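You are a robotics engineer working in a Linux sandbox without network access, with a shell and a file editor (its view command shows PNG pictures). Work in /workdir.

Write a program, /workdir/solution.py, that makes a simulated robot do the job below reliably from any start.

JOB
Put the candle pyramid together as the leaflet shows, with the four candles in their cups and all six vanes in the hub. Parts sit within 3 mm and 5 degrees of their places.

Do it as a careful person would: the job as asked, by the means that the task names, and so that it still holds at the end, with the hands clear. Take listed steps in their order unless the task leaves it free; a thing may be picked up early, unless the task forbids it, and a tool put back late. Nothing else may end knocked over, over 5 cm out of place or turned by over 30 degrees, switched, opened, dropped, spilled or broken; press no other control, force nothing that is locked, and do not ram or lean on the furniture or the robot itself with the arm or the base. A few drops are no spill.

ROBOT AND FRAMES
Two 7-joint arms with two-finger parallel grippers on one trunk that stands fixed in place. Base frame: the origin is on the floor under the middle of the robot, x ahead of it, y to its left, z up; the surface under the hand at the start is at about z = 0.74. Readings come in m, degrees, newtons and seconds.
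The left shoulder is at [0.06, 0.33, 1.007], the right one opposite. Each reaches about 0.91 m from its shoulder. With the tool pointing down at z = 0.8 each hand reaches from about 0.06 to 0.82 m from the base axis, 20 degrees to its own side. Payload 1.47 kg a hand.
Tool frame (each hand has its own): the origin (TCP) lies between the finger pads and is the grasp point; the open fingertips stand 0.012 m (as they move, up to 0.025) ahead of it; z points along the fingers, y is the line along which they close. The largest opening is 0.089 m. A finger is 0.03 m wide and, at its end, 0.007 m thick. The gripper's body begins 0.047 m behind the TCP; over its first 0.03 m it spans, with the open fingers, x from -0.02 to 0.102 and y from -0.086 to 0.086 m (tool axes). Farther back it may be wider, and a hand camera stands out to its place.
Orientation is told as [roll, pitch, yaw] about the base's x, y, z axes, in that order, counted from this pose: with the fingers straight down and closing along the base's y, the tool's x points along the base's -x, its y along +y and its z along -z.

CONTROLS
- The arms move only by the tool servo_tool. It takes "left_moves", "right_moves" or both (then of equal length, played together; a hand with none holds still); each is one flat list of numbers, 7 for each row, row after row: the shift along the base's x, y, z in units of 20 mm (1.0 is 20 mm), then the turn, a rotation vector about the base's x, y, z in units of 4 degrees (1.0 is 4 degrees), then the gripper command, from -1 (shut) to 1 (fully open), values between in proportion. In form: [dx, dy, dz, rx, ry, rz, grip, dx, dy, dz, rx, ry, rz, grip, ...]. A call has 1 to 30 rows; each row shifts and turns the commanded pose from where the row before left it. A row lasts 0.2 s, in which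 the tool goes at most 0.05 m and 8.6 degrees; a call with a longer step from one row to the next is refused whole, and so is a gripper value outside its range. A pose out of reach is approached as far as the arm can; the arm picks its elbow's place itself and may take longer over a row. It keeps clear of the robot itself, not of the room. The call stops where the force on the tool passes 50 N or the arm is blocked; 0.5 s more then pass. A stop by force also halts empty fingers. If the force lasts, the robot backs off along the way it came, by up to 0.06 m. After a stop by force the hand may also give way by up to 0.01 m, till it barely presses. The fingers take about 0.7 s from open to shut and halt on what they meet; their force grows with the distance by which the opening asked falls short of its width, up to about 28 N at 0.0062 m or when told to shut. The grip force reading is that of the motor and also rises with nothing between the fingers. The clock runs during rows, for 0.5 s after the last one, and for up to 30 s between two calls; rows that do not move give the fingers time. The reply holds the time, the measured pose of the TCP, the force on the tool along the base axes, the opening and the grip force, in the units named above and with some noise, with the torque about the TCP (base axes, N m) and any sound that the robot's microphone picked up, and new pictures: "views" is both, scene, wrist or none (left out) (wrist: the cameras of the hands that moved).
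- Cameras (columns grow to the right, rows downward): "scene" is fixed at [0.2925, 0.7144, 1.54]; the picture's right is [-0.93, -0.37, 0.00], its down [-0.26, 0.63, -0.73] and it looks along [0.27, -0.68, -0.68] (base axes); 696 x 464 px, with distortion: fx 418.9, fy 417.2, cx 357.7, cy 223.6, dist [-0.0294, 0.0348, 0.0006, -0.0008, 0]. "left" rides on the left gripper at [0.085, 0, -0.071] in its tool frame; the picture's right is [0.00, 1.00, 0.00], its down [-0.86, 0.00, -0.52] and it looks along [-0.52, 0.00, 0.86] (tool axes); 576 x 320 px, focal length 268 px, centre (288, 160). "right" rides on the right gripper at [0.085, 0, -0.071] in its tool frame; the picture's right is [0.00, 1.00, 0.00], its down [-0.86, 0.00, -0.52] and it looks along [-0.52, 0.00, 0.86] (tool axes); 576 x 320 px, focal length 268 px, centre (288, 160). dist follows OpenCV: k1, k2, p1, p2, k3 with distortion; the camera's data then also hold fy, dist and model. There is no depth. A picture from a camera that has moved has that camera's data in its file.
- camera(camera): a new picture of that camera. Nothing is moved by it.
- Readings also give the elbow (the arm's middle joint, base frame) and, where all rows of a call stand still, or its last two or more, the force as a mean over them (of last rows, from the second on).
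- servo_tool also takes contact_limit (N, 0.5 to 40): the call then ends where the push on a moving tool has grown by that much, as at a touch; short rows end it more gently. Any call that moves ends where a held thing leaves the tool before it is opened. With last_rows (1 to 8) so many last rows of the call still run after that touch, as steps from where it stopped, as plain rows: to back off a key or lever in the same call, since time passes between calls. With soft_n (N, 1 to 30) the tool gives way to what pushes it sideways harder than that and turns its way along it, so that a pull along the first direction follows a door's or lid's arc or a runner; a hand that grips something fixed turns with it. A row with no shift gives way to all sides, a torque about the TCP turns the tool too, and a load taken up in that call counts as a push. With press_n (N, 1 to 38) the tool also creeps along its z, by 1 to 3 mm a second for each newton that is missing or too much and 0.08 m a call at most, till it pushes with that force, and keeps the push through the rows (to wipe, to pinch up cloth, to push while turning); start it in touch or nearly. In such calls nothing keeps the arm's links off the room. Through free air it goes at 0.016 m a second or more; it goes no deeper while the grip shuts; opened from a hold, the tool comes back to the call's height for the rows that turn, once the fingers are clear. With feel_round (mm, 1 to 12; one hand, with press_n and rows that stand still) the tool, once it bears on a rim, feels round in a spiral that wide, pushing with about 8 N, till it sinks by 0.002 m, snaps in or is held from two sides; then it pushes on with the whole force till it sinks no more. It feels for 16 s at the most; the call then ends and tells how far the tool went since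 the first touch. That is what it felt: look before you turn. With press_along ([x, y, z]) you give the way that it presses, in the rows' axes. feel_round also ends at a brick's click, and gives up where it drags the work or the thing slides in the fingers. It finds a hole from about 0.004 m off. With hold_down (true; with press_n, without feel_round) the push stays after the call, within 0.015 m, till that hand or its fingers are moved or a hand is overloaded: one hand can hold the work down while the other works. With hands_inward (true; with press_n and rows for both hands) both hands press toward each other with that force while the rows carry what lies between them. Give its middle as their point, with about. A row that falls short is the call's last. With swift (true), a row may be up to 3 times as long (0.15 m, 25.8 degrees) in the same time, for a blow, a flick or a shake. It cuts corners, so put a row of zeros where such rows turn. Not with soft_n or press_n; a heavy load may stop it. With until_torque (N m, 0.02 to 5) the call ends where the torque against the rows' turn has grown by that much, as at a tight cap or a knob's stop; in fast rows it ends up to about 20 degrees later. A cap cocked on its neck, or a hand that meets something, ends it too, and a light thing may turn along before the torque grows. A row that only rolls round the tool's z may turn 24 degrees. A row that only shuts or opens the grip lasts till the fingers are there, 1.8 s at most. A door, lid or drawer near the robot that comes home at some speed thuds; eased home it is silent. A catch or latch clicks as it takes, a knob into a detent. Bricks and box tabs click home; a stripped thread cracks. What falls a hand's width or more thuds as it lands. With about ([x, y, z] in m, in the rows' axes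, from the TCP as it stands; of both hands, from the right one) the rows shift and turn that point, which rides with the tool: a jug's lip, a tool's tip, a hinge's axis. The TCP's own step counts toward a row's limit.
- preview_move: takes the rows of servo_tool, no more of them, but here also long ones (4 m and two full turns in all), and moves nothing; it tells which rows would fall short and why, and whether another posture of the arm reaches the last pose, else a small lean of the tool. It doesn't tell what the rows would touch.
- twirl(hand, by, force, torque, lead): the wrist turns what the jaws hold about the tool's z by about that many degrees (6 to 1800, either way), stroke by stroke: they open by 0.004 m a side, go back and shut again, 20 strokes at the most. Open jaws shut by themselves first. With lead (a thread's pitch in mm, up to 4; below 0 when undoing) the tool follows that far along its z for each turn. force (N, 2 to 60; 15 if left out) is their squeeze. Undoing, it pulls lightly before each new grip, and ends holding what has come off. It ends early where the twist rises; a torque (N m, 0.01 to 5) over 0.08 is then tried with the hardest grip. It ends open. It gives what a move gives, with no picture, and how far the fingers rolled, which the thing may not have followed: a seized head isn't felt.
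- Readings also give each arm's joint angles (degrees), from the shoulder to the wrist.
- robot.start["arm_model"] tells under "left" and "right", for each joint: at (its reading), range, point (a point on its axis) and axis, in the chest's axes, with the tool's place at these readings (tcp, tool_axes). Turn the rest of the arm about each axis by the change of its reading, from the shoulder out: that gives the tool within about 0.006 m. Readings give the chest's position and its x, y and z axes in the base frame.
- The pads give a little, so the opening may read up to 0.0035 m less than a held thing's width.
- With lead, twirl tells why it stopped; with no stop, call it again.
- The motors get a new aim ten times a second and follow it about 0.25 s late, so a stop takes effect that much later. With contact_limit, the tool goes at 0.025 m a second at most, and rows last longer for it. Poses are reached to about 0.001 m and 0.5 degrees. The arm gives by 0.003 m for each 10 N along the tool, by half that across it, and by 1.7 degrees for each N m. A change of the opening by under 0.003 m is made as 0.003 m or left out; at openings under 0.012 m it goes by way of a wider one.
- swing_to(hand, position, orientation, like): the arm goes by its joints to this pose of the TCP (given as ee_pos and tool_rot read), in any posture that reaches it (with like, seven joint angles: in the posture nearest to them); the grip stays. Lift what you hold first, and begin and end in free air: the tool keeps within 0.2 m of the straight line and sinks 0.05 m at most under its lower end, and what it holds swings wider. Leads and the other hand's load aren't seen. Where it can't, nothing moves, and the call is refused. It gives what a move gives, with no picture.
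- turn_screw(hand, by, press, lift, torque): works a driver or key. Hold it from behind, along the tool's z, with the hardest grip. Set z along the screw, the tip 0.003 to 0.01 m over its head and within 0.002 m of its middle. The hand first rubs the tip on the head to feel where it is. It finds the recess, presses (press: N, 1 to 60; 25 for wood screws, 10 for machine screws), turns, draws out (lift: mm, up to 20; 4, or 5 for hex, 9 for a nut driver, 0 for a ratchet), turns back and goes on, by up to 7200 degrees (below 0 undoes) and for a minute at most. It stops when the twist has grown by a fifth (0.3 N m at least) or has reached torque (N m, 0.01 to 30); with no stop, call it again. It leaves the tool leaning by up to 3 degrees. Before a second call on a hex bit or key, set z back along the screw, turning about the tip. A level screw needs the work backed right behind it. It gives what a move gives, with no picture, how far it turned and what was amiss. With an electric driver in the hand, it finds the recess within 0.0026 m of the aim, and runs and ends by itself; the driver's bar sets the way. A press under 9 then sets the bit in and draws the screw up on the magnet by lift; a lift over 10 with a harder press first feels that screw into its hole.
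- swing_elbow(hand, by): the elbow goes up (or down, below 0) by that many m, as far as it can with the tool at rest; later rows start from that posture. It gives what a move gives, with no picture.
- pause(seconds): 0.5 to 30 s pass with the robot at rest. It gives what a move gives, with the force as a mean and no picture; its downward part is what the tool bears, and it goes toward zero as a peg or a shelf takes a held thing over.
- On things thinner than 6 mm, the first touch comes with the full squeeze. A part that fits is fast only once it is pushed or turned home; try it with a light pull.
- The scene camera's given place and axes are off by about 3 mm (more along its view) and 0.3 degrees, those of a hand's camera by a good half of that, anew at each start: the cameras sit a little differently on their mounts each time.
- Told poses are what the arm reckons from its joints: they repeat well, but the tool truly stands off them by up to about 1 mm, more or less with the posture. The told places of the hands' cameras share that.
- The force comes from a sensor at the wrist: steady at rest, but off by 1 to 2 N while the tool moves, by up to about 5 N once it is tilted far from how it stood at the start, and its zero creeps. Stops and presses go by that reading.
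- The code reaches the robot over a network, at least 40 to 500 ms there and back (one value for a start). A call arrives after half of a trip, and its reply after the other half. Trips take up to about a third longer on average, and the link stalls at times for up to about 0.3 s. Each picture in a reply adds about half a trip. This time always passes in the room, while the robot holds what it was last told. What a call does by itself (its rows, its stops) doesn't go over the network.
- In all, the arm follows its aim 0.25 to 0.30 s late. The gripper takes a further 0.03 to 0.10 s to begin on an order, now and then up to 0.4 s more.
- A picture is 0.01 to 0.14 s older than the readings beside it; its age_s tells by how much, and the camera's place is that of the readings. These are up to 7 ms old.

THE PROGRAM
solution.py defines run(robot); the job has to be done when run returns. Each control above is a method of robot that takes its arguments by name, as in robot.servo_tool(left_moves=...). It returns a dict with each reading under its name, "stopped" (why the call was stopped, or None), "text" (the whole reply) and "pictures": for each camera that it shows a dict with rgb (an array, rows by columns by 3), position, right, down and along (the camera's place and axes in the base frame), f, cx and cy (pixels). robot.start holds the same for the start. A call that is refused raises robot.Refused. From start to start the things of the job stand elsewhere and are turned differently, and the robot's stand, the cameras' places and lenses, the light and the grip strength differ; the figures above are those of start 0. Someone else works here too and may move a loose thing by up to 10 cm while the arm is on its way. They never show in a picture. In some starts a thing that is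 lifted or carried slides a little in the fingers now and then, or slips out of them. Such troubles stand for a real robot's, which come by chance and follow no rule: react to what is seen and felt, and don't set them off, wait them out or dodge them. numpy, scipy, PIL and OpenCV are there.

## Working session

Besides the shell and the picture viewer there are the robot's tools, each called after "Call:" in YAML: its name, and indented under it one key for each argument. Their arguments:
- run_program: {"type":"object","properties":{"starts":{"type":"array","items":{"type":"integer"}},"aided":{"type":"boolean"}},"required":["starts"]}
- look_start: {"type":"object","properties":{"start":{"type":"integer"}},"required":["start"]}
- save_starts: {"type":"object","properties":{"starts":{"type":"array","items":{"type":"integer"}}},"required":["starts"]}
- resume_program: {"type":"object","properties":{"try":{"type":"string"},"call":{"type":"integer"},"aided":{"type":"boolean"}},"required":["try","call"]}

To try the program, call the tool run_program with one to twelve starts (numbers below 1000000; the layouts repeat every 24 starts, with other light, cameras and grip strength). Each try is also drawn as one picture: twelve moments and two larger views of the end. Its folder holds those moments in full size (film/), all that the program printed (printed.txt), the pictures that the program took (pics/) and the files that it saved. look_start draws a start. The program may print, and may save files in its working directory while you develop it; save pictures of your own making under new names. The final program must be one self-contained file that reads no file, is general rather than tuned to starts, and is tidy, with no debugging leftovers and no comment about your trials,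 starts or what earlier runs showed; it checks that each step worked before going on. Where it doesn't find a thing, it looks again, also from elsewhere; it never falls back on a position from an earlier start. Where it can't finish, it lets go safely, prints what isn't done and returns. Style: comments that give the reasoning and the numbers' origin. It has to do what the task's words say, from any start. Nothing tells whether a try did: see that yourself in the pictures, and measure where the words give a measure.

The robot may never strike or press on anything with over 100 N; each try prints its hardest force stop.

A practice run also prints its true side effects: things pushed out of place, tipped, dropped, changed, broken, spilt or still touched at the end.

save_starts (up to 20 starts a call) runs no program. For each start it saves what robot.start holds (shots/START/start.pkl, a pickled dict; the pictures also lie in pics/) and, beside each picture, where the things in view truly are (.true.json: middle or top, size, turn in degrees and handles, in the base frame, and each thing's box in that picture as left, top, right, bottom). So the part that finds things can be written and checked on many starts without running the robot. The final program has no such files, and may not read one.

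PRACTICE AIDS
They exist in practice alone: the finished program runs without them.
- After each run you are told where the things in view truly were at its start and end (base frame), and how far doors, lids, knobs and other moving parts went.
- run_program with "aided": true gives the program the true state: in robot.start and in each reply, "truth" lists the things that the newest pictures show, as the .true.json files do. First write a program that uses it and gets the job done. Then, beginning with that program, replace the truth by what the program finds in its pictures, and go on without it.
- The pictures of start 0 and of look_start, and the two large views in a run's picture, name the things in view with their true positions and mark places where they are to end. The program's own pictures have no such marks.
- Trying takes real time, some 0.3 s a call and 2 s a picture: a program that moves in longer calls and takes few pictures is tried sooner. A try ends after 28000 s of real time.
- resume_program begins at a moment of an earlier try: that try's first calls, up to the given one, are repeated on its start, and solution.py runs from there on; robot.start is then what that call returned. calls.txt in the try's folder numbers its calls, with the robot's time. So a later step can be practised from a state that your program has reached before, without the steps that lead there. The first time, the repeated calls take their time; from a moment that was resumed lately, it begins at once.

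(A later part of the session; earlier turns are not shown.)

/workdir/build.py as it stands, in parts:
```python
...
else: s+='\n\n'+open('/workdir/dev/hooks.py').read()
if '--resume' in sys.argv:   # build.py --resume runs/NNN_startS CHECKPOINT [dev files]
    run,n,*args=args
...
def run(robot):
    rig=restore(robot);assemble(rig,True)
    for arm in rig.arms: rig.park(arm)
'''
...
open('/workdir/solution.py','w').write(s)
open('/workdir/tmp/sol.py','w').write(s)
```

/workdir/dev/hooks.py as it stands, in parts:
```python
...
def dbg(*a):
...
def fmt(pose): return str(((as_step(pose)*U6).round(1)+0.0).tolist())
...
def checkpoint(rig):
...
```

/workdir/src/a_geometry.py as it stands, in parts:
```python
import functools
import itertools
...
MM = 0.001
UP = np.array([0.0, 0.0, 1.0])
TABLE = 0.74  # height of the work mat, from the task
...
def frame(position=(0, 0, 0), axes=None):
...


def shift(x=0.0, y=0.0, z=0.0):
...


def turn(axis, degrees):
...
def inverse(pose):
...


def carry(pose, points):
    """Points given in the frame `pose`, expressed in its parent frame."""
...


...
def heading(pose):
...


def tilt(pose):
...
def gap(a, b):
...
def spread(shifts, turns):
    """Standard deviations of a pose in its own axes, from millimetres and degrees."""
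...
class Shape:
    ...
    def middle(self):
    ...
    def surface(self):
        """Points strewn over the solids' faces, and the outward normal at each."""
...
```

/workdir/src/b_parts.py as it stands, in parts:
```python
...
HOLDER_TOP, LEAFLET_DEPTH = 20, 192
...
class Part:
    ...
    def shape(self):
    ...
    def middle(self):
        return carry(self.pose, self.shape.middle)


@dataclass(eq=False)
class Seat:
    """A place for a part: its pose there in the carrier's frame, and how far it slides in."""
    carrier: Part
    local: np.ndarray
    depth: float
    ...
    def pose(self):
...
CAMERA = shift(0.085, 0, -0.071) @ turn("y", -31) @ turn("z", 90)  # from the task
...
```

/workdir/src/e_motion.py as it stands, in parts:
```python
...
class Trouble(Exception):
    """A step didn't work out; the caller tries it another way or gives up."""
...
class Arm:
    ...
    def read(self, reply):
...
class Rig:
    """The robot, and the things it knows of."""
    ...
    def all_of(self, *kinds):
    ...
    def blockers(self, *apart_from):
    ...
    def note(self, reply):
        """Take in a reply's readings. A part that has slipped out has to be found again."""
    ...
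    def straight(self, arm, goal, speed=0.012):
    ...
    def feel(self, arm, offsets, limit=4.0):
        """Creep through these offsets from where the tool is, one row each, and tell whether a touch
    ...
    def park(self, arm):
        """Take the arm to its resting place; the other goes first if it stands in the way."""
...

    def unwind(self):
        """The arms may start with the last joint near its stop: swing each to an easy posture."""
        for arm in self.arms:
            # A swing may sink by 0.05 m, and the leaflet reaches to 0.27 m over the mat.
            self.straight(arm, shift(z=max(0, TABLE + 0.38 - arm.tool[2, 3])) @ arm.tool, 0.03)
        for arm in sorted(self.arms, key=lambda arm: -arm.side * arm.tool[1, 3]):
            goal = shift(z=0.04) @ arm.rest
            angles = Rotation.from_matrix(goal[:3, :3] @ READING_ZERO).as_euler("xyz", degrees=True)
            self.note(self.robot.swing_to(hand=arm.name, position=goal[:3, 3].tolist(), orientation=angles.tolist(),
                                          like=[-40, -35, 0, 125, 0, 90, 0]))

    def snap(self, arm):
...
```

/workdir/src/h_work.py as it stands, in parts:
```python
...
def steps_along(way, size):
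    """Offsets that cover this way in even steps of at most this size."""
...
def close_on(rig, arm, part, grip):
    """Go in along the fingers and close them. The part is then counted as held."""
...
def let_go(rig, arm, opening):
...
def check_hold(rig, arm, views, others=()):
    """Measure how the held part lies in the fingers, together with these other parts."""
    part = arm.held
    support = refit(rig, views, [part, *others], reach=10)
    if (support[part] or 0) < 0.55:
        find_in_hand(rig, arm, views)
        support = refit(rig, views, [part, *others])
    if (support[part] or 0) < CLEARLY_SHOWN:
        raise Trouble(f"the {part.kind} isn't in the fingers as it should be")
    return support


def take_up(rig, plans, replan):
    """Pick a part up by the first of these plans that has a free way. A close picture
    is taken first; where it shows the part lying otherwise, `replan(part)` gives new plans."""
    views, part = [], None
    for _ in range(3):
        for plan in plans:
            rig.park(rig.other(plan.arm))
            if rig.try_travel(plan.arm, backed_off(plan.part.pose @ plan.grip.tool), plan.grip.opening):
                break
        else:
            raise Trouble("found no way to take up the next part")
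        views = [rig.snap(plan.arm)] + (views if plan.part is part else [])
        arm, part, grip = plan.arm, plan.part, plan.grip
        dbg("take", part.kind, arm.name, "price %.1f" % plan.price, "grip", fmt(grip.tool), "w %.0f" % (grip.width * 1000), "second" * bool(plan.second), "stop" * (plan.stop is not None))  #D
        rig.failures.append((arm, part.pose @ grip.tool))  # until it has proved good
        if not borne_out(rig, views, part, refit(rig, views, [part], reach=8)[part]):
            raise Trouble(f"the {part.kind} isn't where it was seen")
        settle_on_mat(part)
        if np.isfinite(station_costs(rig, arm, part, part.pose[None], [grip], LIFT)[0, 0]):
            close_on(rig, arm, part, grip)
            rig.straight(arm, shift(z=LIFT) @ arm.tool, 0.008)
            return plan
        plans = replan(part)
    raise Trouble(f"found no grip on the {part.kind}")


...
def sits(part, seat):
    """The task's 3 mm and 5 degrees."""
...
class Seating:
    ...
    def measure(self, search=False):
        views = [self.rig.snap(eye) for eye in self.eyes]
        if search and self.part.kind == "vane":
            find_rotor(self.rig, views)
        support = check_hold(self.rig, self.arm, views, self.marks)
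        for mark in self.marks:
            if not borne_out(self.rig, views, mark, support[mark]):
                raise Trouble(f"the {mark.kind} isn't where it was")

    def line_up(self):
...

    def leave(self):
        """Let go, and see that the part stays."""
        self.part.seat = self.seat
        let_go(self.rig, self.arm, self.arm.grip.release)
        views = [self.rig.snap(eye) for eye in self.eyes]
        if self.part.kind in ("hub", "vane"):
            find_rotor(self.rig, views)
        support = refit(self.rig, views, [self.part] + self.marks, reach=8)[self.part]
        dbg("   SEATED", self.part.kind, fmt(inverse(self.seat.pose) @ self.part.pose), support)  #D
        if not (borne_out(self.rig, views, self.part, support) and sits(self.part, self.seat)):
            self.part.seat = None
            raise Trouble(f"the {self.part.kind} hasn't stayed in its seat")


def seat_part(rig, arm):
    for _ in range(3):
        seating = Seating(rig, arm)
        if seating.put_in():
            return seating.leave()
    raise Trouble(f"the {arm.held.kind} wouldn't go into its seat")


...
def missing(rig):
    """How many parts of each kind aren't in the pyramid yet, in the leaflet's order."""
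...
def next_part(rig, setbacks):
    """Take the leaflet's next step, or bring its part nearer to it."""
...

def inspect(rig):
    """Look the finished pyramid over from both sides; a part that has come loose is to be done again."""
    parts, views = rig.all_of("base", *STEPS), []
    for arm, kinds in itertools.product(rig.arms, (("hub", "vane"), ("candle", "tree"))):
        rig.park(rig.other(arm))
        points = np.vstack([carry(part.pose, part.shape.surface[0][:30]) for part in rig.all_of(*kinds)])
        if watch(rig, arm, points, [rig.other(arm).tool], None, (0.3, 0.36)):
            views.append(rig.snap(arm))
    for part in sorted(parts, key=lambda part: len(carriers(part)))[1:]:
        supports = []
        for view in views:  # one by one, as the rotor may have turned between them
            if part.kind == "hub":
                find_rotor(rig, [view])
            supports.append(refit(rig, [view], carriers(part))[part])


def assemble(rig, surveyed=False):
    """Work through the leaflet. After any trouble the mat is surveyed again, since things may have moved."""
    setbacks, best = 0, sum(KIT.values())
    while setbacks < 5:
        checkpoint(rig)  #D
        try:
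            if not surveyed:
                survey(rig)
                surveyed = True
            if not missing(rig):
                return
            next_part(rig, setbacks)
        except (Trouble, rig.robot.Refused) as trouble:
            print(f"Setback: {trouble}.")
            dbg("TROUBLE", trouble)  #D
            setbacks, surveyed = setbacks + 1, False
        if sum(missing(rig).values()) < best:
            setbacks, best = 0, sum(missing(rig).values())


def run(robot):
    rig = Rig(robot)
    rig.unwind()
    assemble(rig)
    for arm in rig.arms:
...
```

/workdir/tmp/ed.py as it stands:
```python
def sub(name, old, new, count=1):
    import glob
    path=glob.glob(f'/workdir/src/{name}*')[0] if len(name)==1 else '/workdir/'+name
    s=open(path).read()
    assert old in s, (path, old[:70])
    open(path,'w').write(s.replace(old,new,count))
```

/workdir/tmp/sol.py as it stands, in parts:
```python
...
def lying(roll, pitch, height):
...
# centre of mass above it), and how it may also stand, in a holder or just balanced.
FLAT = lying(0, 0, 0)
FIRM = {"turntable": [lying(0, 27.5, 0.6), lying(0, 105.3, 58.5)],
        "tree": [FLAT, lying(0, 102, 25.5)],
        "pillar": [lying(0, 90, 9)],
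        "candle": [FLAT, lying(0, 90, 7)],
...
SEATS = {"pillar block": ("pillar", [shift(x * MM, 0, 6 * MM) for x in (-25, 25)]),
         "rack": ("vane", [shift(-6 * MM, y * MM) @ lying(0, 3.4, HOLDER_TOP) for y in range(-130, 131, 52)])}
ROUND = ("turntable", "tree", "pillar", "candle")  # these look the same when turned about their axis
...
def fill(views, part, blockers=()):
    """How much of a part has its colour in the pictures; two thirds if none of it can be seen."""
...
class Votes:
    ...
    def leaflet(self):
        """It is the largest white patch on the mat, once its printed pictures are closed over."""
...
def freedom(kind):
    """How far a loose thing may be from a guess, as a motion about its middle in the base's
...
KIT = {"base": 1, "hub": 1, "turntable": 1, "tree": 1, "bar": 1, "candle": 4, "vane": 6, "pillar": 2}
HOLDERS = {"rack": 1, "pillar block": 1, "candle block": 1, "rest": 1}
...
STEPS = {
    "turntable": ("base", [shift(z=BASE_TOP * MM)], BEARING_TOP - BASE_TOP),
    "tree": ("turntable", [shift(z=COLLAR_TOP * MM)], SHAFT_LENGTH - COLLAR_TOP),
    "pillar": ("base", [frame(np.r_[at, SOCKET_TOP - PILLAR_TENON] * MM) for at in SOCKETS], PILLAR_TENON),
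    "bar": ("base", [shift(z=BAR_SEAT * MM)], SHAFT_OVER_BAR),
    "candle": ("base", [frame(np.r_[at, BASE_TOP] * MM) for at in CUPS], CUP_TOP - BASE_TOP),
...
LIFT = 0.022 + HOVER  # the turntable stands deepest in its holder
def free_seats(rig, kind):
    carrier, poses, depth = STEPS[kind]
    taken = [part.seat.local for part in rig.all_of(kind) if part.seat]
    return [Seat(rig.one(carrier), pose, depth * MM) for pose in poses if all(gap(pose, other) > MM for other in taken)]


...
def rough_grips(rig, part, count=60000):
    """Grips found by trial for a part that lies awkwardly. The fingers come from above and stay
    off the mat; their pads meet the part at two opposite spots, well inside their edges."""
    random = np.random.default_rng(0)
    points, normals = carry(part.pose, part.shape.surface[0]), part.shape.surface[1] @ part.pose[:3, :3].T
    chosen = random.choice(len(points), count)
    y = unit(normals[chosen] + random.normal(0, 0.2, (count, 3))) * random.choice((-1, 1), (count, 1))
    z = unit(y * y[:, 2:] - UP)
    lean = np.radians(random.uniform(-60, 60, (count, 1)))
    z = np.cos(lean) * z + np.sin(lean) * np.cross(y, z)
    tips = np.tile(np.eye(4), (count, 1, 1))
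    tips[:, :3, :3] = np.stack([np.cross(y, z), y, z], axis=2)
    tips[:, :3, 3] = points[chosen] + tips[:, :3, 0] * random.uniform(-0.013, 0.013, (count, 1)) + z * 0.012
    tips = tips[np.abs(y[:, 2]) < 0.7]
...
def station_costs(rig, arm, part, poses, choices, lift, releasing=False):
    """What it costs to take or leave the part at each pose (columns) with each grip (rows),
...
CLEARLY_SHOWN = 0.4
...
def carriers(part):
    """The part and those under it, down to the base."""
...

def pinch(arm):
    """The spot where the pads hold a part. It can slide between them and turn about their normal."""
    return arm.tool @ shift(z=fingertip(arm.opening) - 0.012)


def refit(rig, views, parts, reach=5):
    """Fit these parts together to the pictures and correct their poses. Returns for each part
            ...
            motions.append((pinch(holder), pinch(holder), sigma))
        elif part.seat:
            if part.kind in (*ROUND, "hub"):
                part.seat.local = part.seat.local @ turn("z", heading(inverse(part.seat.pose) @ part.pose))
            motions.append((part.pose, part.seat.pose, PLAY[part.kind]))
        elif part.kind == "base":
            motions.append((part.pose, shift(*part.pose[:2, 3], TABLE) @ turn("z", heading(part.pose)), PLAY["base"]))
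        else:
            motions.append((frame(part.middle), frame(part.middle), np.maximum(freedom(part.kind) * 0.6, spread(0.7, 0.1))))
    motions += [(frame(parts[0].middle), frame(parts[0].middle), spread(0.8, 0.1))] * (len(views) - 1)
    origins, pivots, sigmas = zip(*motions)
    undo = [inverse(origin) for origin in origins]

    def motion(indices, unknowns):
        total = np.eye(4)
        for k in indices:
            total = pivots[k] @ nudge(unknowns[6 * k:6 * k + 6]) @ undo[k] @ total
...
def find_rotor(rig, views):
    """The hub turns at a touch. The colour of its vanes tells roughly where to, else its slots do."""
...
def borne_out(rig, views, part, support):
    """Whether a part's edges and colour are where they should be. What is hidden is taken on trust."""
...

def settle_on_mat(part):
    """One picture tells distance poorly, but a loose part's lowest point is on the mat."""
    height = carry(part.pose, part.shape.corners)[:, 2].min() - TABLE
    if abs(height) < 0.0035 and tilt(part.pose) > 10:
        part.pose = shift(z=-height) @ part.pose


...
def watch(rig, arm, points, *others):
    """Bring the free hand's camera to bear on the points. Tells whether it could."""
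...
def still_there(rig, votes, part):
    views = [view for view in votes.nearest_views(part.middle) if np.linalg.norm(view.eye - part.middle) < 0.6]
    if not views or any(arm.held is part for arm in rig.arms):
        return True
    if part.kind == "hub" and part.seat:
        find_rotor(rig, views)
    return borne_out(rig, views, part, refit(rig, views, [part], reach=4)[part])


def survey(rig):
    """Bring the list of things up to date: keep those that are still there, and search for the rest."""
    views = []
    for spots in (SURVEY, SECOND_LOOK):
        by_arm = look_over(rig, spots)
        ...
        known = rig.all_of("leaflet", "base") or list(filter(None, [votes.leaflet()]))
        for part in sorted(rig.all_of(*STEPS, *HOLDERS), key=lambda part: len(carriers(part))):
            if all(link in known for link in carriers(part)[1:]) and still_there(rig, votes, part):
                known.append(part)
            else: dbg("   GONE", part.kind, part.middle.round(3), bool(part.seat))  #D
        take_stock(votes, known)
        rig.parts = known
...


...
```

```bash
cd /workdir && cat > tmp/e2.py <<'EOF'
import sys; sys.path.insert(0,'/workdir/tmp')
from ed import sub
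# --- droop and settling
sub('d','''FLAT = lying(0, 0, 0)
''','''FLAT = lying(0, 0, 0)
DROOP = lying(0, 3.4, 0.5)  # a vane's blade pulls it over as far as its slot lets it
RACKED = shift(z=HOLDER_TOP * MM) @ DROOP
''')
sub('d','''shift(-6 * MM, y * MM) @ lying(0, 3.4, HOLDER_TOP)''','''shift(-6 * MM, y * MM) @ RACKED''')
sub('g','''            motions.append((frame(part.middle), frame(part.middle), np.maximum(freedom(part.kind) * 0.6, spread(0.7, 0.1))))''',
'''            tips = 2 if part.kind == "turntable" or (part.kind == "vane" and tilt(part.pose) > 10) else 0.3
            motions.append((frame(part.middle), frame(part.middle), spread((2.5, 2.5, 0.7), (tips, tips, 2.5))))''')
sub('g','''def settle_on_mat(part):
    """One picture tells distance poorly, but a loose part's lowest point is on the mat."""
    height = carry(part.pose, part.shape.corners)[:, 2].min() - TABLE
    if abs(height) < 0.0035 and tilt(part.pose) > 10:
        part.pose = shift(z=-height) @ part.pose
''','''def clearly_gone(rig, views, part, support):
    return support is not None and support < 0.3 and fill(views, part, rig.blockers(part)) < 0.4


def settle(part):
    """One picture tells distance poorly, but a loose part lies on the mat or stands square in the rack."""
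    racked = shift(*part.pose[:2, 3], TABLE) @ turn("z", heading(part.pose)) @ RACKED
    if tilt(part.pose) > 10 and abs(over_mat(part)) < 0.0035:
        part.pose = shift(z=-over_mat(part)) @ part.pose
    elif part.kind == "vane" and tilt(part.pose) < 10 and gap(part.pose, racked) < 0.005:
        part.pose = racked
''')
sub('b','''        return carry(self.pose, self.shape.middle)

''','''        return carry(self.pose, self.shape.middle)


def over_mat(part):
    """The height of a part's lowest point."""
    return carry(part.pose, part.shape.corners)[:, 2].min() - TABLE

''')
sub('g','''    if not views or any(arm.held is part for arm in rig.arms):
        return True
    if part.kind == "hub" and part.seat:
        find_rotor(rig, views)
    return borne_out''','''    if part.kind == "hub" and part.seat:
        find_rotor(rig, views)
    # Seated parts hide each other from above; they are checked from close by while the work goes on.
    if not views or part.seat or any(arm.held is part for arm in rig.arms):
        return True
    return borne_out''')
sub('g','''        for part in sorted(rig.all_of(*STEPS, *HOLDERS), key=lambda part: len(carriers(part))):
            if all(link in known for link in carriers(part)[1:]) and still_there(rig, votes, part):
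                known.append(part)
            else: dbg("   GONE", part.kind, part.middle.round(3), bool(part.seat))  #D
''','''        known += [part for part in rig.all_of(*STEPS, *HOLDERS) if still_there(rig, votes, part)]
        [dbg("   GONE", part.kind, part.middle.round(3)) for part in rig.parts if part not in known]  #D
''')
sub('g','settle_on_mat(part)','settle(part)')
sub('g','''    if part.kind == "hub" and part.seat:
        find_rotor(rig, views)
    # Seated''','''    if views and part.kind == "hub" and part.seat:
        find_rotor(rig, views)
    # Seated''')
# --- rough grips only for parts that are free to turn
sub('f','''    off the mat; their pads meet the part at two opposite spots, well inside their edges."""
''','''    off the mat; their pads meet the part at two opposite spots, well inside their edges."""
    if tilt(part.pose) < 10 and over_mat(part) > 0.003:
        return []  # a part that is taken askew jams in its holder
''')
sub('f','if all(gap(pose, other) > MM for other in taken)]','if all(gap(pose, other) > 0.01 for other in taken)]')
sub('e','''    def unwind(self):''','''    def load_on(self, arm):
        """The downward force on the tool, as a mean."""
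        self.note(self.robot.pause(seconds=0.8))
        return -arm.force[2]

    def unwind(self):''')
# --- taking up
sub('h','''def take_up(rig, plans, replan):''','''def pick(rig, arm, part, grip):
    """Close on a part and lift it. If it jams and brings its holder along, both are put back."""
    in_holder, before = over_mat(part) > 0.003, rig.load_on(arm)
    close_on(rig, arm, part, grip)
    rig.straight(arm, shift(z=LIFT) @ arm.tool, 0.008)
    dbg("   weight %s %.2f" % (part.kind, rig.load_on(arm) - before), in_holder)  #D
    # The lightest holder weighs 0.8 N, as do the turntable and the hub; the other parts are under 0.3 N.
    if in_holder and rig.load_on(arm) - before > (1.8 if part.kind in ("turntable", "hub") else 0.75):
        rig.feel(arm, steps_along(-UP * LIFT, 0.002))
        let_go(rig, arm, grip.opening)
        raise Trouble(f"the {part.kind} has jammed in its holder")


def take_up(rig, plans, replan):''')
sub('h','''        settle_on_mat(part)
        if np.isfinite(station_costs(rig, arm, part, part.pose[None], [grip], LIFT)[0, 0]):
            close_on(rig, arm, part, grip)
            rig.straight(arm, shift(z=LIFT) @ arm.tool, 0.008)
            return plan
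''','''        settle(part)
        for rise in (0, MM):
            raised = replace(grip, tool=inverse(part.pose) @ shift(z=rise) @ part.pose @ grip.tool)
            if np.isfinite(station_costs(rig, arm, part, part.pose[None], [raised], LIFT)[0, 0]):
                pick(rig, arm, part, raised)
                return plan
''')
sub('h','''    if (support[part] or 0) < CLEARLY_SHOWN:
        raise Trouble(f"the {part.kind} isn't in the fingers as it should be")''','''    if (support[part] or 0) < 0.45:
        raise Trouble(f"the {part.kind} isn't in the fingers as it should be")''')
sub('h','''        for mark in self.marks:
            if not borne_out(self.rig, views, mark, support[mark]):
                raise Trouble(f"the {mark.kind} isn't where it was")
''','''        carrier = self.seat.carrier
        if support[carrier] is not None and support[carrier] < CLEARLY_SHOWN:
            raise Trouble(f"the {carrier.kind} isn't where it was")
        for mark in self.marks[len(carriers(carrier)):]:
            if clearly_gone(self.rig, views, mark, support[mark]):
                forget(self.rig, mark)
                raise Trouble(f"a {mark.kind} has left its seat")
''')
sub('g','''def pinch(arm):''','''def forget(rig, part):
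    """Take a part off the list, with what it carried, so that the next survey searches for them."""
    rig.parts = [other for other in rig.parts if part not in carriers(other)]


def pinch(arm):''')
s=open('/workdir/src/h_work.py').read()
a=s.index('    def leave(self):');b=s.index('def seat_part')
s=s[:a]+'''    def stays(self):
        views = [self.rig.snap(eye) for eye in self.eyes]
        self.part.pose = self.seat.pose
        if self.part.kind in ("hub", "vane"):
            find_rotor(self.rig, views)
        support = refit(self.rig, views, [self.part] + self.marks, reach=8)[self.part]
        dbg("   SEATED", self.part.kind, fmt(inverse(self.seat.pose) @ self.part.pose), support)  #D
        return (support is None or support > CLEARLY_SHOWN) and sits(self.part, self.seat)

    def leave(self):
        """Let go, and see that the part stays; in doubt, look from elsewhere too."""
        if self.part.kind == "vane":
            self.seat.local = self.seat.local @ DROOP
        self.part.seat = self.seat
        let_go(self.rig, self.arm, self.arm.grip.release)
        if not self.stays():
            other = self.rig.other(self.arm)
            watch(self.rig, self.arm, carry(self.seat.pose, self.part.shape.surface[0][:120]), [other.tool],
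                  (other.tool @ CAMERA)[:3, 3])
            if not self.stays():
                self.part.seat = None
                raise Trouble(f"the {self.part.kind} hasn't stayed in its seat")


'''+s[b:]
a=s.index('def inspect(rig):')
s=s[:a]+'''def inspect(rig):
    """Look the finished pyramid over from both sides. A part that no picture shows is to be done again."""
    parts, verdicts = rig.all_of("base", *STEPS), []
    for arm in rig.arms:
        rig.park(rig.other(arm))
        for kinds in (("hub", "vane"), ("candle", "tree")):
            points = np.vstack([carry(part.pose, part.shape.surface[0][:30]) for part in rig.all_of(*kinds)])
            if watch(rig, arm, points, [rig.other(arm).tool], None, (0.28, 0.34)):
                views = [rig.snap(arm)]
                find_rotor(rig, views)
                verdicts.append(refit(rig, views, parts))
    for part in parts:
        supports = [verdict[part] for verdict in verdicts if verdict[part] is not None]
        dbg("   inspected", part.kind, np.round(supports, 2), part.seat and fmt(inverse(part.seat.pose) @ part.pose))  #D
        if supports and max(supports) < CLEARLY_SHOWN:
            if part.seat:
                forget(rig, part)
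            raise Trouble(f"the {part.kind} isn't in its place")


def assemble(rig, surveyed=False):
    """Work through the leaflet. After any trouble the mat is surveyed again, since things may have moved."""
    setbacks, best = 0, sum(KIT.values())
    while setbacks < 6:
        checkpoint(rig)  #D
        try:
            if not surveyed:
                survey(rig)
                surveyed = True
            if not missing(rig):
                return inspect(rig)
            next_part(rig, setbacks)
        except (Trouble, rig.robot.Refused) as trouble:
            print(f"Setback: {trouble}.")
            dbg("TROUBLE", trouble)  #D
            setbacks, surveyed = setbacks + 1, False
        if sum(missing(rig).values()) < best:
            setbacks, best = 0, sum(missing(rig).values())


def set_down(rig, arm):
    """The last resort for a held part: lower it till it touches something, and let go."""
    rig.feel(arm, steps_along(-UP * max(over_mat(arm.held), MM), 0.003))
    let_go(rig, arm, arm.grip.opening)


def wind_up(rig):
    """Leave both hands empty and clear of the work, and tell how the job stands."""
    for arm in rig.arms:
        for way in (put_away, set_down):
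            with contextlib.suppress(Trouble, rig.robot.Refused):
                if arm.held:
                    way(rig, arm)
    for arm in rig.arms:
        with contextlib.suppress(Trouble, rig.robot.Refused):
            rig.park(arm)
    undone = ", ".join(f"{count} x {kind}" for kind, count in missing(rig).items())
    print(f"Not done; still to be put in: {undone}." if undone else "The candle pyramid is put together.")


def run(robot):
    rig = Rig(robot)
    with contextlib.suppress(Trouble, robot.Refused):  # the planned ways may still work from where the arms are
        rig.unwind()
    assemble(rig)
    wind_up(rig)
'''
open('/workdir/src/h_work.py','w').write(s)
sub('a','import functools','import contextlib\nimport functools')
sub('build.py','''    for arm in rig.arms: rig.park(arm)''','''    wind_up(rig)''')
EOF
python3 tmp/e2.py && python3 build.py && (time python3 tmp/t_plan.py 0 1 2 3 4 5 6 7 8 9 10 11 > tmp/p1.txt 2>&1 & python3 tmp/t_plan.py 12 13 14 15 16 17 18 19 20 21 22 23 > tmp/p2.txt 2>&1; wait; cat tmp/p1.txt tmp/p2.txt)
```

```text
0 28s EARLY[ 0.79 -0.18] [0.32 0.24]
1 18s 
2 33s EARLY[0.71 0.14] [0.32 0.  ] vaL~_STOP[ 0.32 -0.16]:14.6
3 28s vaL~>0:6.9
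4 20s 
5 16s caR60:4.7 vaL0:3.9
6 46s EARLY[0.77 0.17] [0.32 0.32] caR60:6.1 vaL15:3.6 vaL_STOP[0.32 0.08]:7.5 vaL_STOP[0.32 0.  ]:7.6 vaL~>30:11.3
7 20s EARLY[0.72 0.06] [0.32 0.24]
8 25s EARLY[0.77 0.12] [0.46 0.32] caR60:4.8 vaL-30:5.3 vaL_STOP[0.46 0.4 ]:8.2 vaL_STOP[0.46 0.16]:8.6
9 24s EARLY[ 0.87 -0.09] [0.32 0.  ] caL60:4.4 vaL15:3.5 vaL_STOP[0.46 0.4 ]:7.8
10 43s caL-45:3.5 vaR45:5.3 vaL>-15:6.7 vaL_STOP[0.32 0.08]:7.0 vaL_STOP[0.32 0.08]:7.4 vaL~_STOP[0.53 0.24]:14.3
11 17s 
12 37s EARLY[0.72 0.16] [0.46 0.32] EARLY[ 0.74 -0.09] [0.32 0.08] vaL~>15:10.5
13 32s EARLY[ 0.89 -0.09] [0.32 0.24] caL60:4.4 vaL0:4.3 vaL~_STOP[ 0.32 -0.32]:15.0
14 19s vaL_STOP[0.32 0.08]:7.4
15 25s EARLY[ 0.71 -0.02] [0.32 0.16]
16 29s EARLY[0.72 0.07] [0.46 0.24] vaL~>0:7.6
17 56s caL60:4.2 caR60:4.0 vaL_STOP[0.32 0.08]:7.5 vaL~>15:8.2 vaL~_STOP[0.32 0.16]:11.6
18 32s EARLY[0.72 0.17] [0.53 0.32] vaL~_STOP[ 0.32 -0.24]:10.2
19 29s EARLY[ 0.7  -0.01] [0.39 0.4 ] tuR75:5.5
20 20s EARLY[0.72 0.16] [0.39 0.08]
21 21s EARLY[0.72 0.01] [0.46 0.24] vaR30:4.7 vaL_STOP[0.39 0.08]:7.5
22 32s EARLY[0.72 0.06] [0.39 0.32] vaL15:3.7 vaL~_STOP[0.53 0.24]:13.9
23 14s 
real	5m17.915s
user	5m15.413s
sys	0m1.664s
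```

Call:
run_program:
  starts: [23,20,1]
  aided: true

```text
start 23: the program ran to its end; ended at 1120 s after 581 calls; force stops 0; side effects: none; picture: runs/019_start23/film.png
truly, at the start (base frame, m): pyramid base middle [0.458, -0.047, 0.764], turned -50.0 degrees; turntable middle [0.784, -0.104, 0.854], turned -79.0 degrees; wooden fir tree middle [0.798, -0.233, 0.777], turned -16.0 degrees; pillar middle [0.721, -0.353, 0.825], turned -96.0 degrees; pillar middle [0.716, -0.403, 0.825], turned -96.0 degrees; bridge bar middle [0.394, 0.249, 0.747], turned 61.0 degrees; candle middle [0.491, -0.272, 0.781], turned -58.0 degrees; candle middle [0.53, -0.247, 0.781], turned -58.0 degrees; candle middle [0.516, -0.311, 0.781], turned -58.0 degrees; candle middle [0.555, -0.286, 0.781], turned -58.0 degrees; vane hub middle [0.566, 0.204, 0.765], turned -92.0 degrees; vane middle [0.498, 0.475, 0.753], turned 154.0 degrees; vane middle [0.723, 0.373, 0.763], turned 0.0 degrees; vane middle [0.723, 0.321, 0.763], turned 0.0 degrees; vane middle [0.554, 0.368, 0.753], turned 143.0 degrees; vane middle [0.723, 0.217, 0.763], turned 0.0 degrees
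truly, at the end (base frame, m): pyramid base middle [0.458, -0.047, 0.764], turned -50.0 degrees; turntable middle [0.458, -0.047, 0.872], turned -135.0 degrees; wooden fir tree middle [0.458, -0.048, 0.855], turned -29.0 degrees; pillar middle [0.408, 0.012, 0.844], turned 101.0 degrees; pillar middle [0.509, -0.106, 0.844], turned 40.0 degrees; bridge bar middle [0.459, -0.047, 0.914], turned -50.0 degrees; candle middle [0.376, -0.051, 0.799], turned 130.0 degrees; candle middle [0.442, -0.128, 0.799], turned 166.0 degrees; candle middle [0.475, 0.035, 0.799], turned 79.0 degrees; candle middle [0.541, -0.043, 0.799], turned -54.0 degrees; vane hub middle [0.458, -0.047, 0.966], turned -50.0 degrees; vane middle [0.407, 0.014, 0.965], turned 130.0 degrees; vane middle [0.43, -0.121, 0.965], turned -110.0 degrees; vane middle [0.485, 0.027, 0.966], turned 70.0 degrees; vane middle [0.38, -0.06, 0.965], turned -170.0 degrees; vane middle [0.536, -0.033, 0.966], turned 10.0 degrees
The candle pyramid is put together.

start 20: the program ran to its end; ended at 1420 s after 723 calls; force stops 0; side effects: none; picture: runs/019_start20/film.png
truly, at the start (base frame, m): pyramid base middle [0.594, -0.01, 0.764], turned -92.0 degrees; turntable middle [0.699, -0.223, 0.854], turned -90.0 degrees; wooden fir tree middle [0.491, -0.171, 0.777], turned -179.0 degrees; pillar middle [0.772, -0.336, 0.825], turned -103.0 degrees; pillar middle [0.761, -0.385, 0.825], turned -103.0 degrees; bridge bar middle [0.363, -0.026, 0.747], turned 114.0 degrees; candle middle [0.522, -0.302, 0.781], turned -119.0 degrees; candle middle [0.562, -0.325, 0.781], turned -119.0 degrees; candle middle [0.5, -0.343, 0.781], turned -119.0 degrees; candle middle [0.54,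 -0.365, 0.781], turned -119.0 degrees; vane hub middle [0.58, 0.175, 0.765], turned 173.0 degrees; vane middle [0.723, 0.425, 0.763], turned 0.0 degrees; vane middle [0.57, 0.372, 0.753], turned -65.0 degrees; vane middle [0.723, 0.321, 0.763], turned 0.0 degrees; vane middle [0.64, 0.54, 0.753], turned 4.0 degrees; vane middle [0.416, 0.302, 0.753], turned 33.0 degrees
truly, at the end (base frame, m): pyramid base middle [0.594, -0.01, 0.764], turned -92.0 degrees; turntable middle [0.594, -0.01, 0.872], turned -72.0 degrees; wooden fir tree middle [0.594, -0.011, 0.855], turned 95.0 degrees; pillar middle [0.598, 0.069, 0.844], turned -77.0 degrees; pillar middle [0.591, -0.088, 0.844], turned -76.0 degrees; bridge bar middle [0.594, -0.009, 0.914], turned -92.0 degrees; candle middle [0.662, 0.039, 0.799], turned 155.0 degrees; candle middle [0.531, 0.045, 0.799], turned -5.0 degrees; candle middle [0.658, -0.063, 0.799], turned -65.0 degrees; candle middle [0.527, -0.058, 0.799], turned 68.0 degrees; vane hub middle [0.593, -0.01, 0.966], turned 161.0 degrees; vane middle [0.609, -0.087, 0.965], turned -78.0 degrees; vane middle [0.518, 0.015, 0.965], turned 161.0 degrees; vane middle [0.668, -0.035, 0.966], turned -18.0 degrees; vane middle [0.578, 0.068, 0.966], turned 101.0 degrees; vane middle [0.653, 0.042, 0.966], turned 41.0 degrees
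Setback: the vane isn't where it was seen.
Setback: the left arm didn't get where it was sent (it fell short).
The candle pyramid is put together.

start 1: the program ran to its end; ended at 1051 s after 601 calls; force stops 0; side effects: none; picture: runs/019_start1/film.png
truly, at the start (base frame, m): pyramid base middle [0.547, -0.118, 0.764], turned -88.0 degrees; turntable middle [0.82, -0.184, 0.848], turned 140.0 degrees; wooden fir tree middle [0.315, -0.231, 0.777], turned -101.0 degrees; pillar middle [0.731, -0.456, 0.825], turned -87.0 degrees; pillar middle [0.733, -0.506, 0.825], turned -87.0 degrees; bridge bar middle [0.354, 0.234, 0.747], turned -50.0 degrees; candle middle [0.497, -0.4, 0.781], turned -97.0 degrees; candle middle [0.542, -0.405, 0.781], turned -97.0 degrees; candle middle [0.491, -0.446, 0.781], turned -97.0 degrees; candle middle [0.537, -0.451, 0.781], turned -97.0 degrees; vane hub middle [0.587, 0.126, 0.765], turned -96.0 degrees; vane middle [0.723, 0.325, 0.763], turned 0.0 degrees; vane middle [0.518, 0.234, 0.753], turned -6.0 degrees; vane middle [0.723, 0.221, 0.763], turned 0.0 degrees; vane middle [0.415, 0.059, 0.754], turned -158.0 degrees; vane middle [0.723, 0.117, 0.763], turned 0.0 degrees
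truly, at the end (base frame, m): pyramid base middle [0.547, -0.118, 0.764], turned -88.0 degrees; turntable middle [0.547, -0.119, 0.872], turned -134.0 degrees; wooden fir tree middle [0.547, -0.119, 0.855], turned 41.0 degrees; pillar middle [0.55, -0.196, 0.844], turned 48.0 degrees; pillar middle [0.544, -0.04, 0.844], turned -134.0 degrees; bridge bar middle [0.547, -0.118, 0.914], turned -88.0 degrees; candle middle [0.484, -0.171, 0.799], turned 49.0 degrees; candle middle [0.611, -0.064, 0.799], turned 147.0 degrees; candle middle [0.614, -0.167, 0.799], turned -36.0 degrees; candle middle [0.479, -0.069, 0.799], turned 71.0 degrees; vane hub middle [0.547, -0.119, 0.966], turned -103.0 degrees; vane middle [0.622, -0.096, 0.966], turned 17.0 degrees; vane middle [0.471, -0.143, 0.965], turned -163.0 degrees; vane middle [0.53, -0.196, 0.965], turned -103.0 degrees; vane middle [0.489, -0.065, 0.966], turned 137.0 degrees; vane middle [0.565, -0.042, 0.966], turned 77.0 degrees
The candle pyramid is put together.
```

View /workdir/runs/019_start20/film.png

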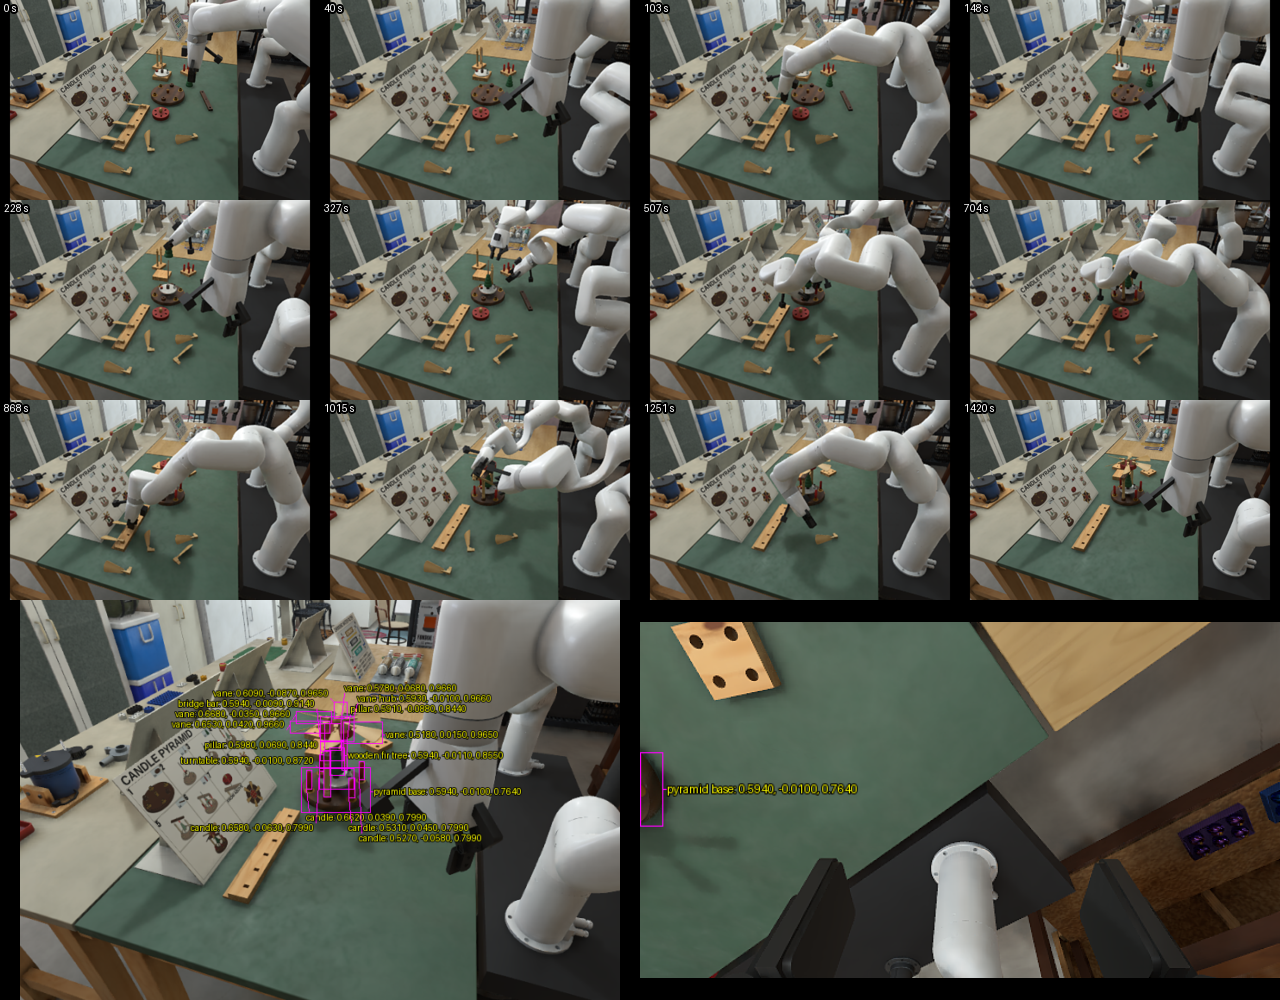

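```bash
cd /workdir && cp solution.py tmp/good_019.py && for s in 23 20 1; do echo == $s; grep -h "TROUBLE\|SEATED\|GONE\|no route\|preview\|weight\|inspected" runs/019_start$s/log.txt | cut -c1-150 | awk '{printf "%s | ", $0} NR%2==0{print ""}' | tr -s ' '; done
```

```text
== 23
 weight turntable 0.80 True | SEATED turntable [0.1, 0.0, -0.1, 0.0, -0.1, 0.0] 0.768369 | 
 weight tree 0.50 False | SEATED tree [-0.4, -0.7, -0.4, 0.3, 0.0, 0.0] 0.81579214 | 
 weight pillar 0.30 True | SEATED pillar [-0.1, -0.1, -0.6, 0.2, 0.1, 0.0] 0.7916602 | 
 weight pillar 0.20 True | SEATED pillar [0.0, 0.1, -1.1, 0.2, 0.1, 0.0] 0.76528096 | 
 weight bar 0.60 False | SEATED bar [0.4, 0.0, -1.3, -0.1, 0.0, 0.0] 0.8900537 | 
 weight candle 0.30 True | SEATED candle [-0.2, 0.1, -0.3, 0.0, 0.1, 0.0] 0.95262843 | 
 weight candle 0.30 True | SEATED candle [0.2, -0.1, -0.5, 0.3, -0.2, 0.0] 0.9124554 | 
 weight candle 0.40 True | SEATED candle [0.1, 0.6, -0.6, 0.1, -0.2, 0.0] 0.93195784 | 
 weight candle 0.40 True | SEATED candle [-0.4, 0.1, -0.7, -0.2, 0.3, 0.0] 0.94638336 | 
 weight hub 0.90 False | SEATED hub [-0.2, 0.3, -0.3, -0.2, 0.0, -0.2] 0.863042 | 
 weight vane 0.10 True | SEATED vane [0.2, -0.2, 0.1, -0.9, 0.4, 0.2] 0.7752122 | 
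 weight vane 0.40 True | SEATED vane [0.4, 0.0, 0.2, -0.1, 0.0, 0.1] 0.77907634 | 
 weight vane 0.00 True | SEATED vane [0.2, -0.1, 0.2, -0.3, 0.0, 0.1] 0.78097874 | 
 weight vane 0.10 True | SEATED vane [0.3, 0.0, 0.5, 0.3, -0.6, -0.2] 0.8076463 | 
 weight vane 0.10 False | SEATED vane [0.5, -0.3, 0.4, -0.7, -0.1, 0.1] 0.8639889 | 
 weight vane -0.10 False | SEATED vane [0.3, 0.2, 0.0, 0.0, -0.1, 0.3] 0.7918743 | 
 inspected base [0.83 0.68 0.64 0.67] None | inspected hub [0.82 0.65 0.79 0.77] [0.1, 0.0, -0.2, 0.7, 0.2, -0.4] | 
 inspected turntable [1. 0.77 1. 0.9 ] [0.0, -0.1, -0.1, 0.0, -0.1, 0.0] | inspected tree [0.82 0.8 ] [-0.3, -0.2, 0.3, 0.8, -0.2, 0.0] | 
 inspected bar [0.9 0.85 0.77 0.86] [0.0, -0.6, -1.5, 0.1, -0.1, 0.0] | inspected candle [0.74 0.96 0.91 0.79] [-0.3, -0.1, -0.7, 0.3, -0.4, 0.0] | 
 inspected candle [0.94 0.83] [0.0, -0.7, 0.6, 0.3, -1.0, 0.0] | inspected candle [0.97 0.26 0.95] [0.2, -0.1, -1.1, 0.4, 0.4, 0.0] | 
 inspected candle [0.97 0.95 0.78] [0.4, 0.4, 0.1, 0.3, 0.5, 0.0] | inspected vane [0.96 0.96] [0.0, 0.0, 0.0, 0.0, 0.0, 0.0] | 
 inspected vane [0.95 0.88 0.49] [0.0, 0.0, -0.6, -0.2, 0.3, -0.1] | inspected vane [0.91 0.67 0.9 ] [0.0, 0.0, 0.0, 0.0, 0.0, 0.0] | 
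 inspected vane [0.85 0.91] [0.0, 0.0, 0.0, 0.0, 0.0, 0.0] | inspected pillar [0.81 0.74 0.89] [-0.1, 0.0, -0.2, 0.0, 0.0, 0.0] | 
 inspected pillar [0.82 0.73 0.8 ] [0.0, 0.1, 0.1, -0.3, -0.1, 0.0] | inspected vane [0.91 0.72] [0.0, 0.0, 0.0, 0.0, 0.0, 0.0] | 
 inspected vane [0.79 0.77] [0.0, 0.0, 0.0, 0.0, 0.0, 0.0] | == 20
 weight vane 0.10 True | weight turntable 0.70 True | 
 SEATED turntable [0.1, 0.0, -0.3, -0.2, -0.4, 0.0] 0.76224935 | weight tree 0.60 False | 
 SEATED tree [0.7, -0.2, 0.1, -0.5, 0.3, 0.0] 0.751553 | weight pillar 0.40 True | 
 SEATED pillar [-0.2, -0.1, -1.1, 0.2, -0.1, 0.0] 0.6718105 | weight pillar 0.30 True | 
 SEATED pillar [0.2, 0.0, -0.9, 0.1, -0.5, 0.0] 0.6889758 | weight bar 0.60 False | 
 SEATED bar [-0.2, 0.0, -1.4, 0.0, -0.1, 0.0] 0.7873945 | weight candle 0.60 True | 
 SEATED candle [0.1, -0.2, 0.2, -0.5, 0.4, 0.0] 0.762084 | weight candle 0.60 True | 
 SEATED candle [-0.4, -0.1, -1.0, -0.7, 0.4, 0.0] 0.75372845 | weight candle 0.10 True | 
 SEATED candle [-0.2, 0.6, -0.6, 0.4, 1.0, 0.0] 0.73093355 | weight candle 0.30 True | 
 SEATED candle [-0.1, 0.1, -0.9, 0.4, 0.0, 0.0] 0.77108824 | weight hub 0.60 False | 
 SEATED hub [0.3, 0.0, -1.4, 0.1, 0.1, 0.1] 0.76814634 | TROUBLE the vane isn't where it was seen | 
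 GONE vane [0.391 0.394 0.748] | weight vane 0.20 True | 
 SEATED vane [0.2, -0.1, 0.3, -0.4, 0.2, 0.1] 0.7878251 | weight vane -0.10 True | 
 SEATED vane [0.3, 0.0, 0.2, -0.5, 0.1, 0.0] 0.759356 | weight vane -0.10 False | 
 SEATED vane [0.4, 0.0, 0.0, -1.1, 0.6, 0.0] 0.73625165 | weight vane -0.20 False | 
 SEATED vane [0.4, -0.2, 0.4, -0.1, 0.1, -0.1] 0.69641244 | weight vane 0.20 False | 
 SEATED vane [0.3, -0.2, 0.0, 0.4, 0.1, 0.0] 0.7459125 | weight vane 0.10 False | 
TROUBLE the left arm didn't get where it was sent (it fell short) | SEATED vane [0.1, 0.0, 0.3, -0.3, -0.7, 0.2] 0.70088625 | 
 inspected base [0.72 0.72 0.71 0.56] None | inspected hub [0.74 0.74 0.63 0.71] [-0.3, -0.4, -2.1, -1.7, -0.5, 1.8] | 
 inspected turntable [0.99 0.79 0.93 0.79] [0.0, 0.2, 0.2, -0.5, 0.3, 0.0] | inspected tree [0.81 0.58] [0.1, -0.4, 0.5, -0.1, -0.3, 0.0] | 
 inspected bar [0.79 0.74 0.7 0.73] [0.1, -0.2, -1.1, 0.0, 0.0, 0.0] | inspected candle [0.67 0.84 0.96 0.69] [0.1, 0.4, -1.6, 0.5, 1.1, 0.0] | 
 inspected candle [1. 0.91 0.59] [-0.1, -1.0, -1.4, -0.9, -0.4, 0.0] | inspected candle [0.94 0.83] [0.7, 0.5, -2.3, -1.9, 0.5, 0.0] | 
 inspected candle [0.97 0.81] [0.9, -0.2, -1.2, 1.3, 1.6, 0.0] | inspected vane [0.95 0.91] [0.0, 0.0, 0.0, 0.0, 0.0, 0.0] | 
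 inspected vane [0.88 0.71] [0.0, 0.0, 0.0, 0.0, 0.0, 0.0] | inspected pillar [0.8 0.73 0.54] [-0.1, -0.1, -0.4, -0.3, -0.1, 0.0] | 
 inspected pillar [0.89 0.55 0.68] [0.3, 0.0, 0.3, 0.5, 0.4, 0.0] | inspected vane [0.78 0.8 ] [0.0, 0.0, 0.0, 0.0, 0.0, 0.0] | 
 inspected vane [0.88 0.69] [0.0, 0.0, 0.0, 0.0, 0.0, 0.0] | inspected vane [0.85 0.73] [0.0, 0.0, 0.0, 0.0, 0.0, 0.0] | 
 inspected vane [0.79 0.85 0.87] [0.0, 0.0, 2.0, -0.4, 0.8, 0.3] | == 1
 weight turntable 1.20 False | SEATED turntable [0.0, -0.1, 0.0, 0.2, 0.0, 0.0] 0.79154444 | 
 preview: left hand would fall short: row 23, 24, 25, 26, 27, 28, 29 (row 23: the arm would meet the other arm; short by 0.015 m and 14.0 degrees | preview: left hand would fall short: row 25, 26, 27, 28, 29 (row 25: the arm would meet the other arm; short by 0.019 m and 6.0 degrees; no clea | 
 preview: left hand would fall short: row 24, 25, 26, 27, 28 (row 24: the arm would meet the other arm; short by 0.029 m and 10.0 degrees; no cle | preview: left hand would fall short: row 24, 25, 26 (row 24: the arm would meet the other arm; short by 0.058 m and 12.0 degrees; no clear postu | 
 no route left [ 0.265 -0.233 0.846] | preview: left hand would fall short: row 19, 20, 21, 22, 23, 24, 25 (row 19: the arm would meet the other arm; short by 0.008 m and 8.0 degrees; | 
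 preview: left hand would fall short: row 26, 27, 28 (row 26: the arm would meet the other arm; short by 0.01 m and 3.0 degrees; no clear posture | preview: left hand would fall short: row 25, 26, 27 (row 25: the arm would meet the other arm; short by 0.014 m and 5.0 degrees; no clear postur | 
 preview: left hand would fall short: row 24, 25 (row 24: the arm would meet the other arm; short by 0.027 m and 7.0 degrees; no clear posture re | no route left [ 0.267 -0.22 0.846] | 
 weight tree 0.60 False | SEATED tree [-0.4, 0.6, 0.0, 0.1, -0.1, 0.0] 0.79675555 | 
 weight pillar -0.30 True | SEATED pillar [0.1, -0.1, -1.1, 0.0, 0.3, 0.0] 0.75298864 | 
 weight pillar 0.20 True | SEATED pillar [-0.3, 0.0, -0.5, 0.5, 0.3, 0.0] 0.75593114 | 
 weight bar 0.80 False | SEATED bar [-0.3, -0.1, -0.9, 0.0, 0.2, -0.1] 0.8436727 | 
 weight candle -0.20 True | SEATED candle [0.0, -0.3, -0.7, -0.1, 0.3, 0.0] 0.9142864 | 
 weight candle 0.10 True | SEATED candle [0.0, 0.1, -0.3, -0.1, 0.4, 0.0] 0.9260879 | 
 weight candle 0.30 True | SEATED candle [-0.1, -0.1, -0.3, 0.4, 0.1, 0.0] 0.852124 | 
 weight candle 0.30 True | SEATED candle [-0.1, 0.5, -0.1, -0.1, 0.2, 0.0] 0.8858583 | 
 weight hub 0.80 False | SEATED hub [-0.3, -0.1, -0.6, 0.4, -0.2, -0.1] 0.87857497 | 
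 weight vane -0.20 True | SEATED vane [0.2, -0.4, 0.2, -0.7, 0.1, 0.1] 0.811426 | 
 weight vane 0.50 True | SEATED vane [0.5, -0.4, 0.4, -0.8, 0.5, 0.2] 0.8471498 | 
 weight vane -0.20 True | SEATED vane [0.2, 0.2, 0.5, 0.2, -0.5, 0.1] 0.7817543 | 
 weight vane 0.10 True | SEATED vane [0.3, 0.0, 0.4, 0.3, -0.2, 0.0] 0.7515612 | 
 weight vane 0.40 False | SEATED vane [0.3, 0.4, 0.7, 0.0, -0.2, 0.3] 0.77744204 | 
 weight vane -0.10 False | SEATED vane [0.6, -0.1, 0.6, -0.8, -0.2, -0.3] 0.80234206 | 
 inspected base [0.8 0.76 0.8 0.65] None | inspected hub [0.83 0.8 0.8 0.8 ] [-0.6, -0.3, -0.5, 0.2, 0.0, 0.7] | 
 inspected turntable [0.97 0.88 0.99 0.83] [0.0, 0.0, 0.1, -0.1, -0.1, 0.0] | inspected tree [0.85 0.75] [-0.4, 0.1, 0.1, -0.8, -0.2, 0.0] | 
 inspected bar [0.8 0.86 0.78 0.81] [-0.6, -0.4, -1.1, -0.1, 0.1, -0.2] | inspected candle [0.99 0.9 0.83] [0.2, 0.7, -0.8, 0.3, 0.3, 0.0] | 
 inspected candle [0.81 0.91 0.97 0.87] [0.7, 0.3, -1.1, -1.4, 0.5, 0.0] | inspected candle [0.96 0.98] [0.4, 0.5, -1.7, -1.0, 1.0, 0.0] | 
 inspected candle [0.99 0.96 0.95] [0.5, 0.1, -0.6, -0.9, -0.4, 0.0] | inspected vane [0.9 0.87] [0.0, 0.0, 0.0, 0.0, 0.0, 0.0] | 
 inspected vane [0.84 0.71] [0.0, 0.0, 0.0, 0.0, 0.0, 0.0] | inspected vane [0.89 0.9 0.43] [0.0, 0.0, -1.0, 0.2, -0.5, -0.1] | 
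 inspected vane [0.91 0.81] [0.0, 0.0, 0.0, 0.0, 0.0, 0.0] | inspected pillar [0.85 0.75 0.82] [0.0, -0.1, -0.1, 0.2, 0.0, 0.0] | 
 inspected pillar [0.87 0.68 0.72] [-0.2, 0.1, 0.1, 0.0, -0.1, 0.0] | inspected vane [0.83 0.87] [0.0, 0.0, 0.0, 0.0, 0.0, 0.0] | 
 inspected vane [0.78 0.73] [0.0, 0.0, 0.0, 0.0, 0.0, 0.0] | 
```

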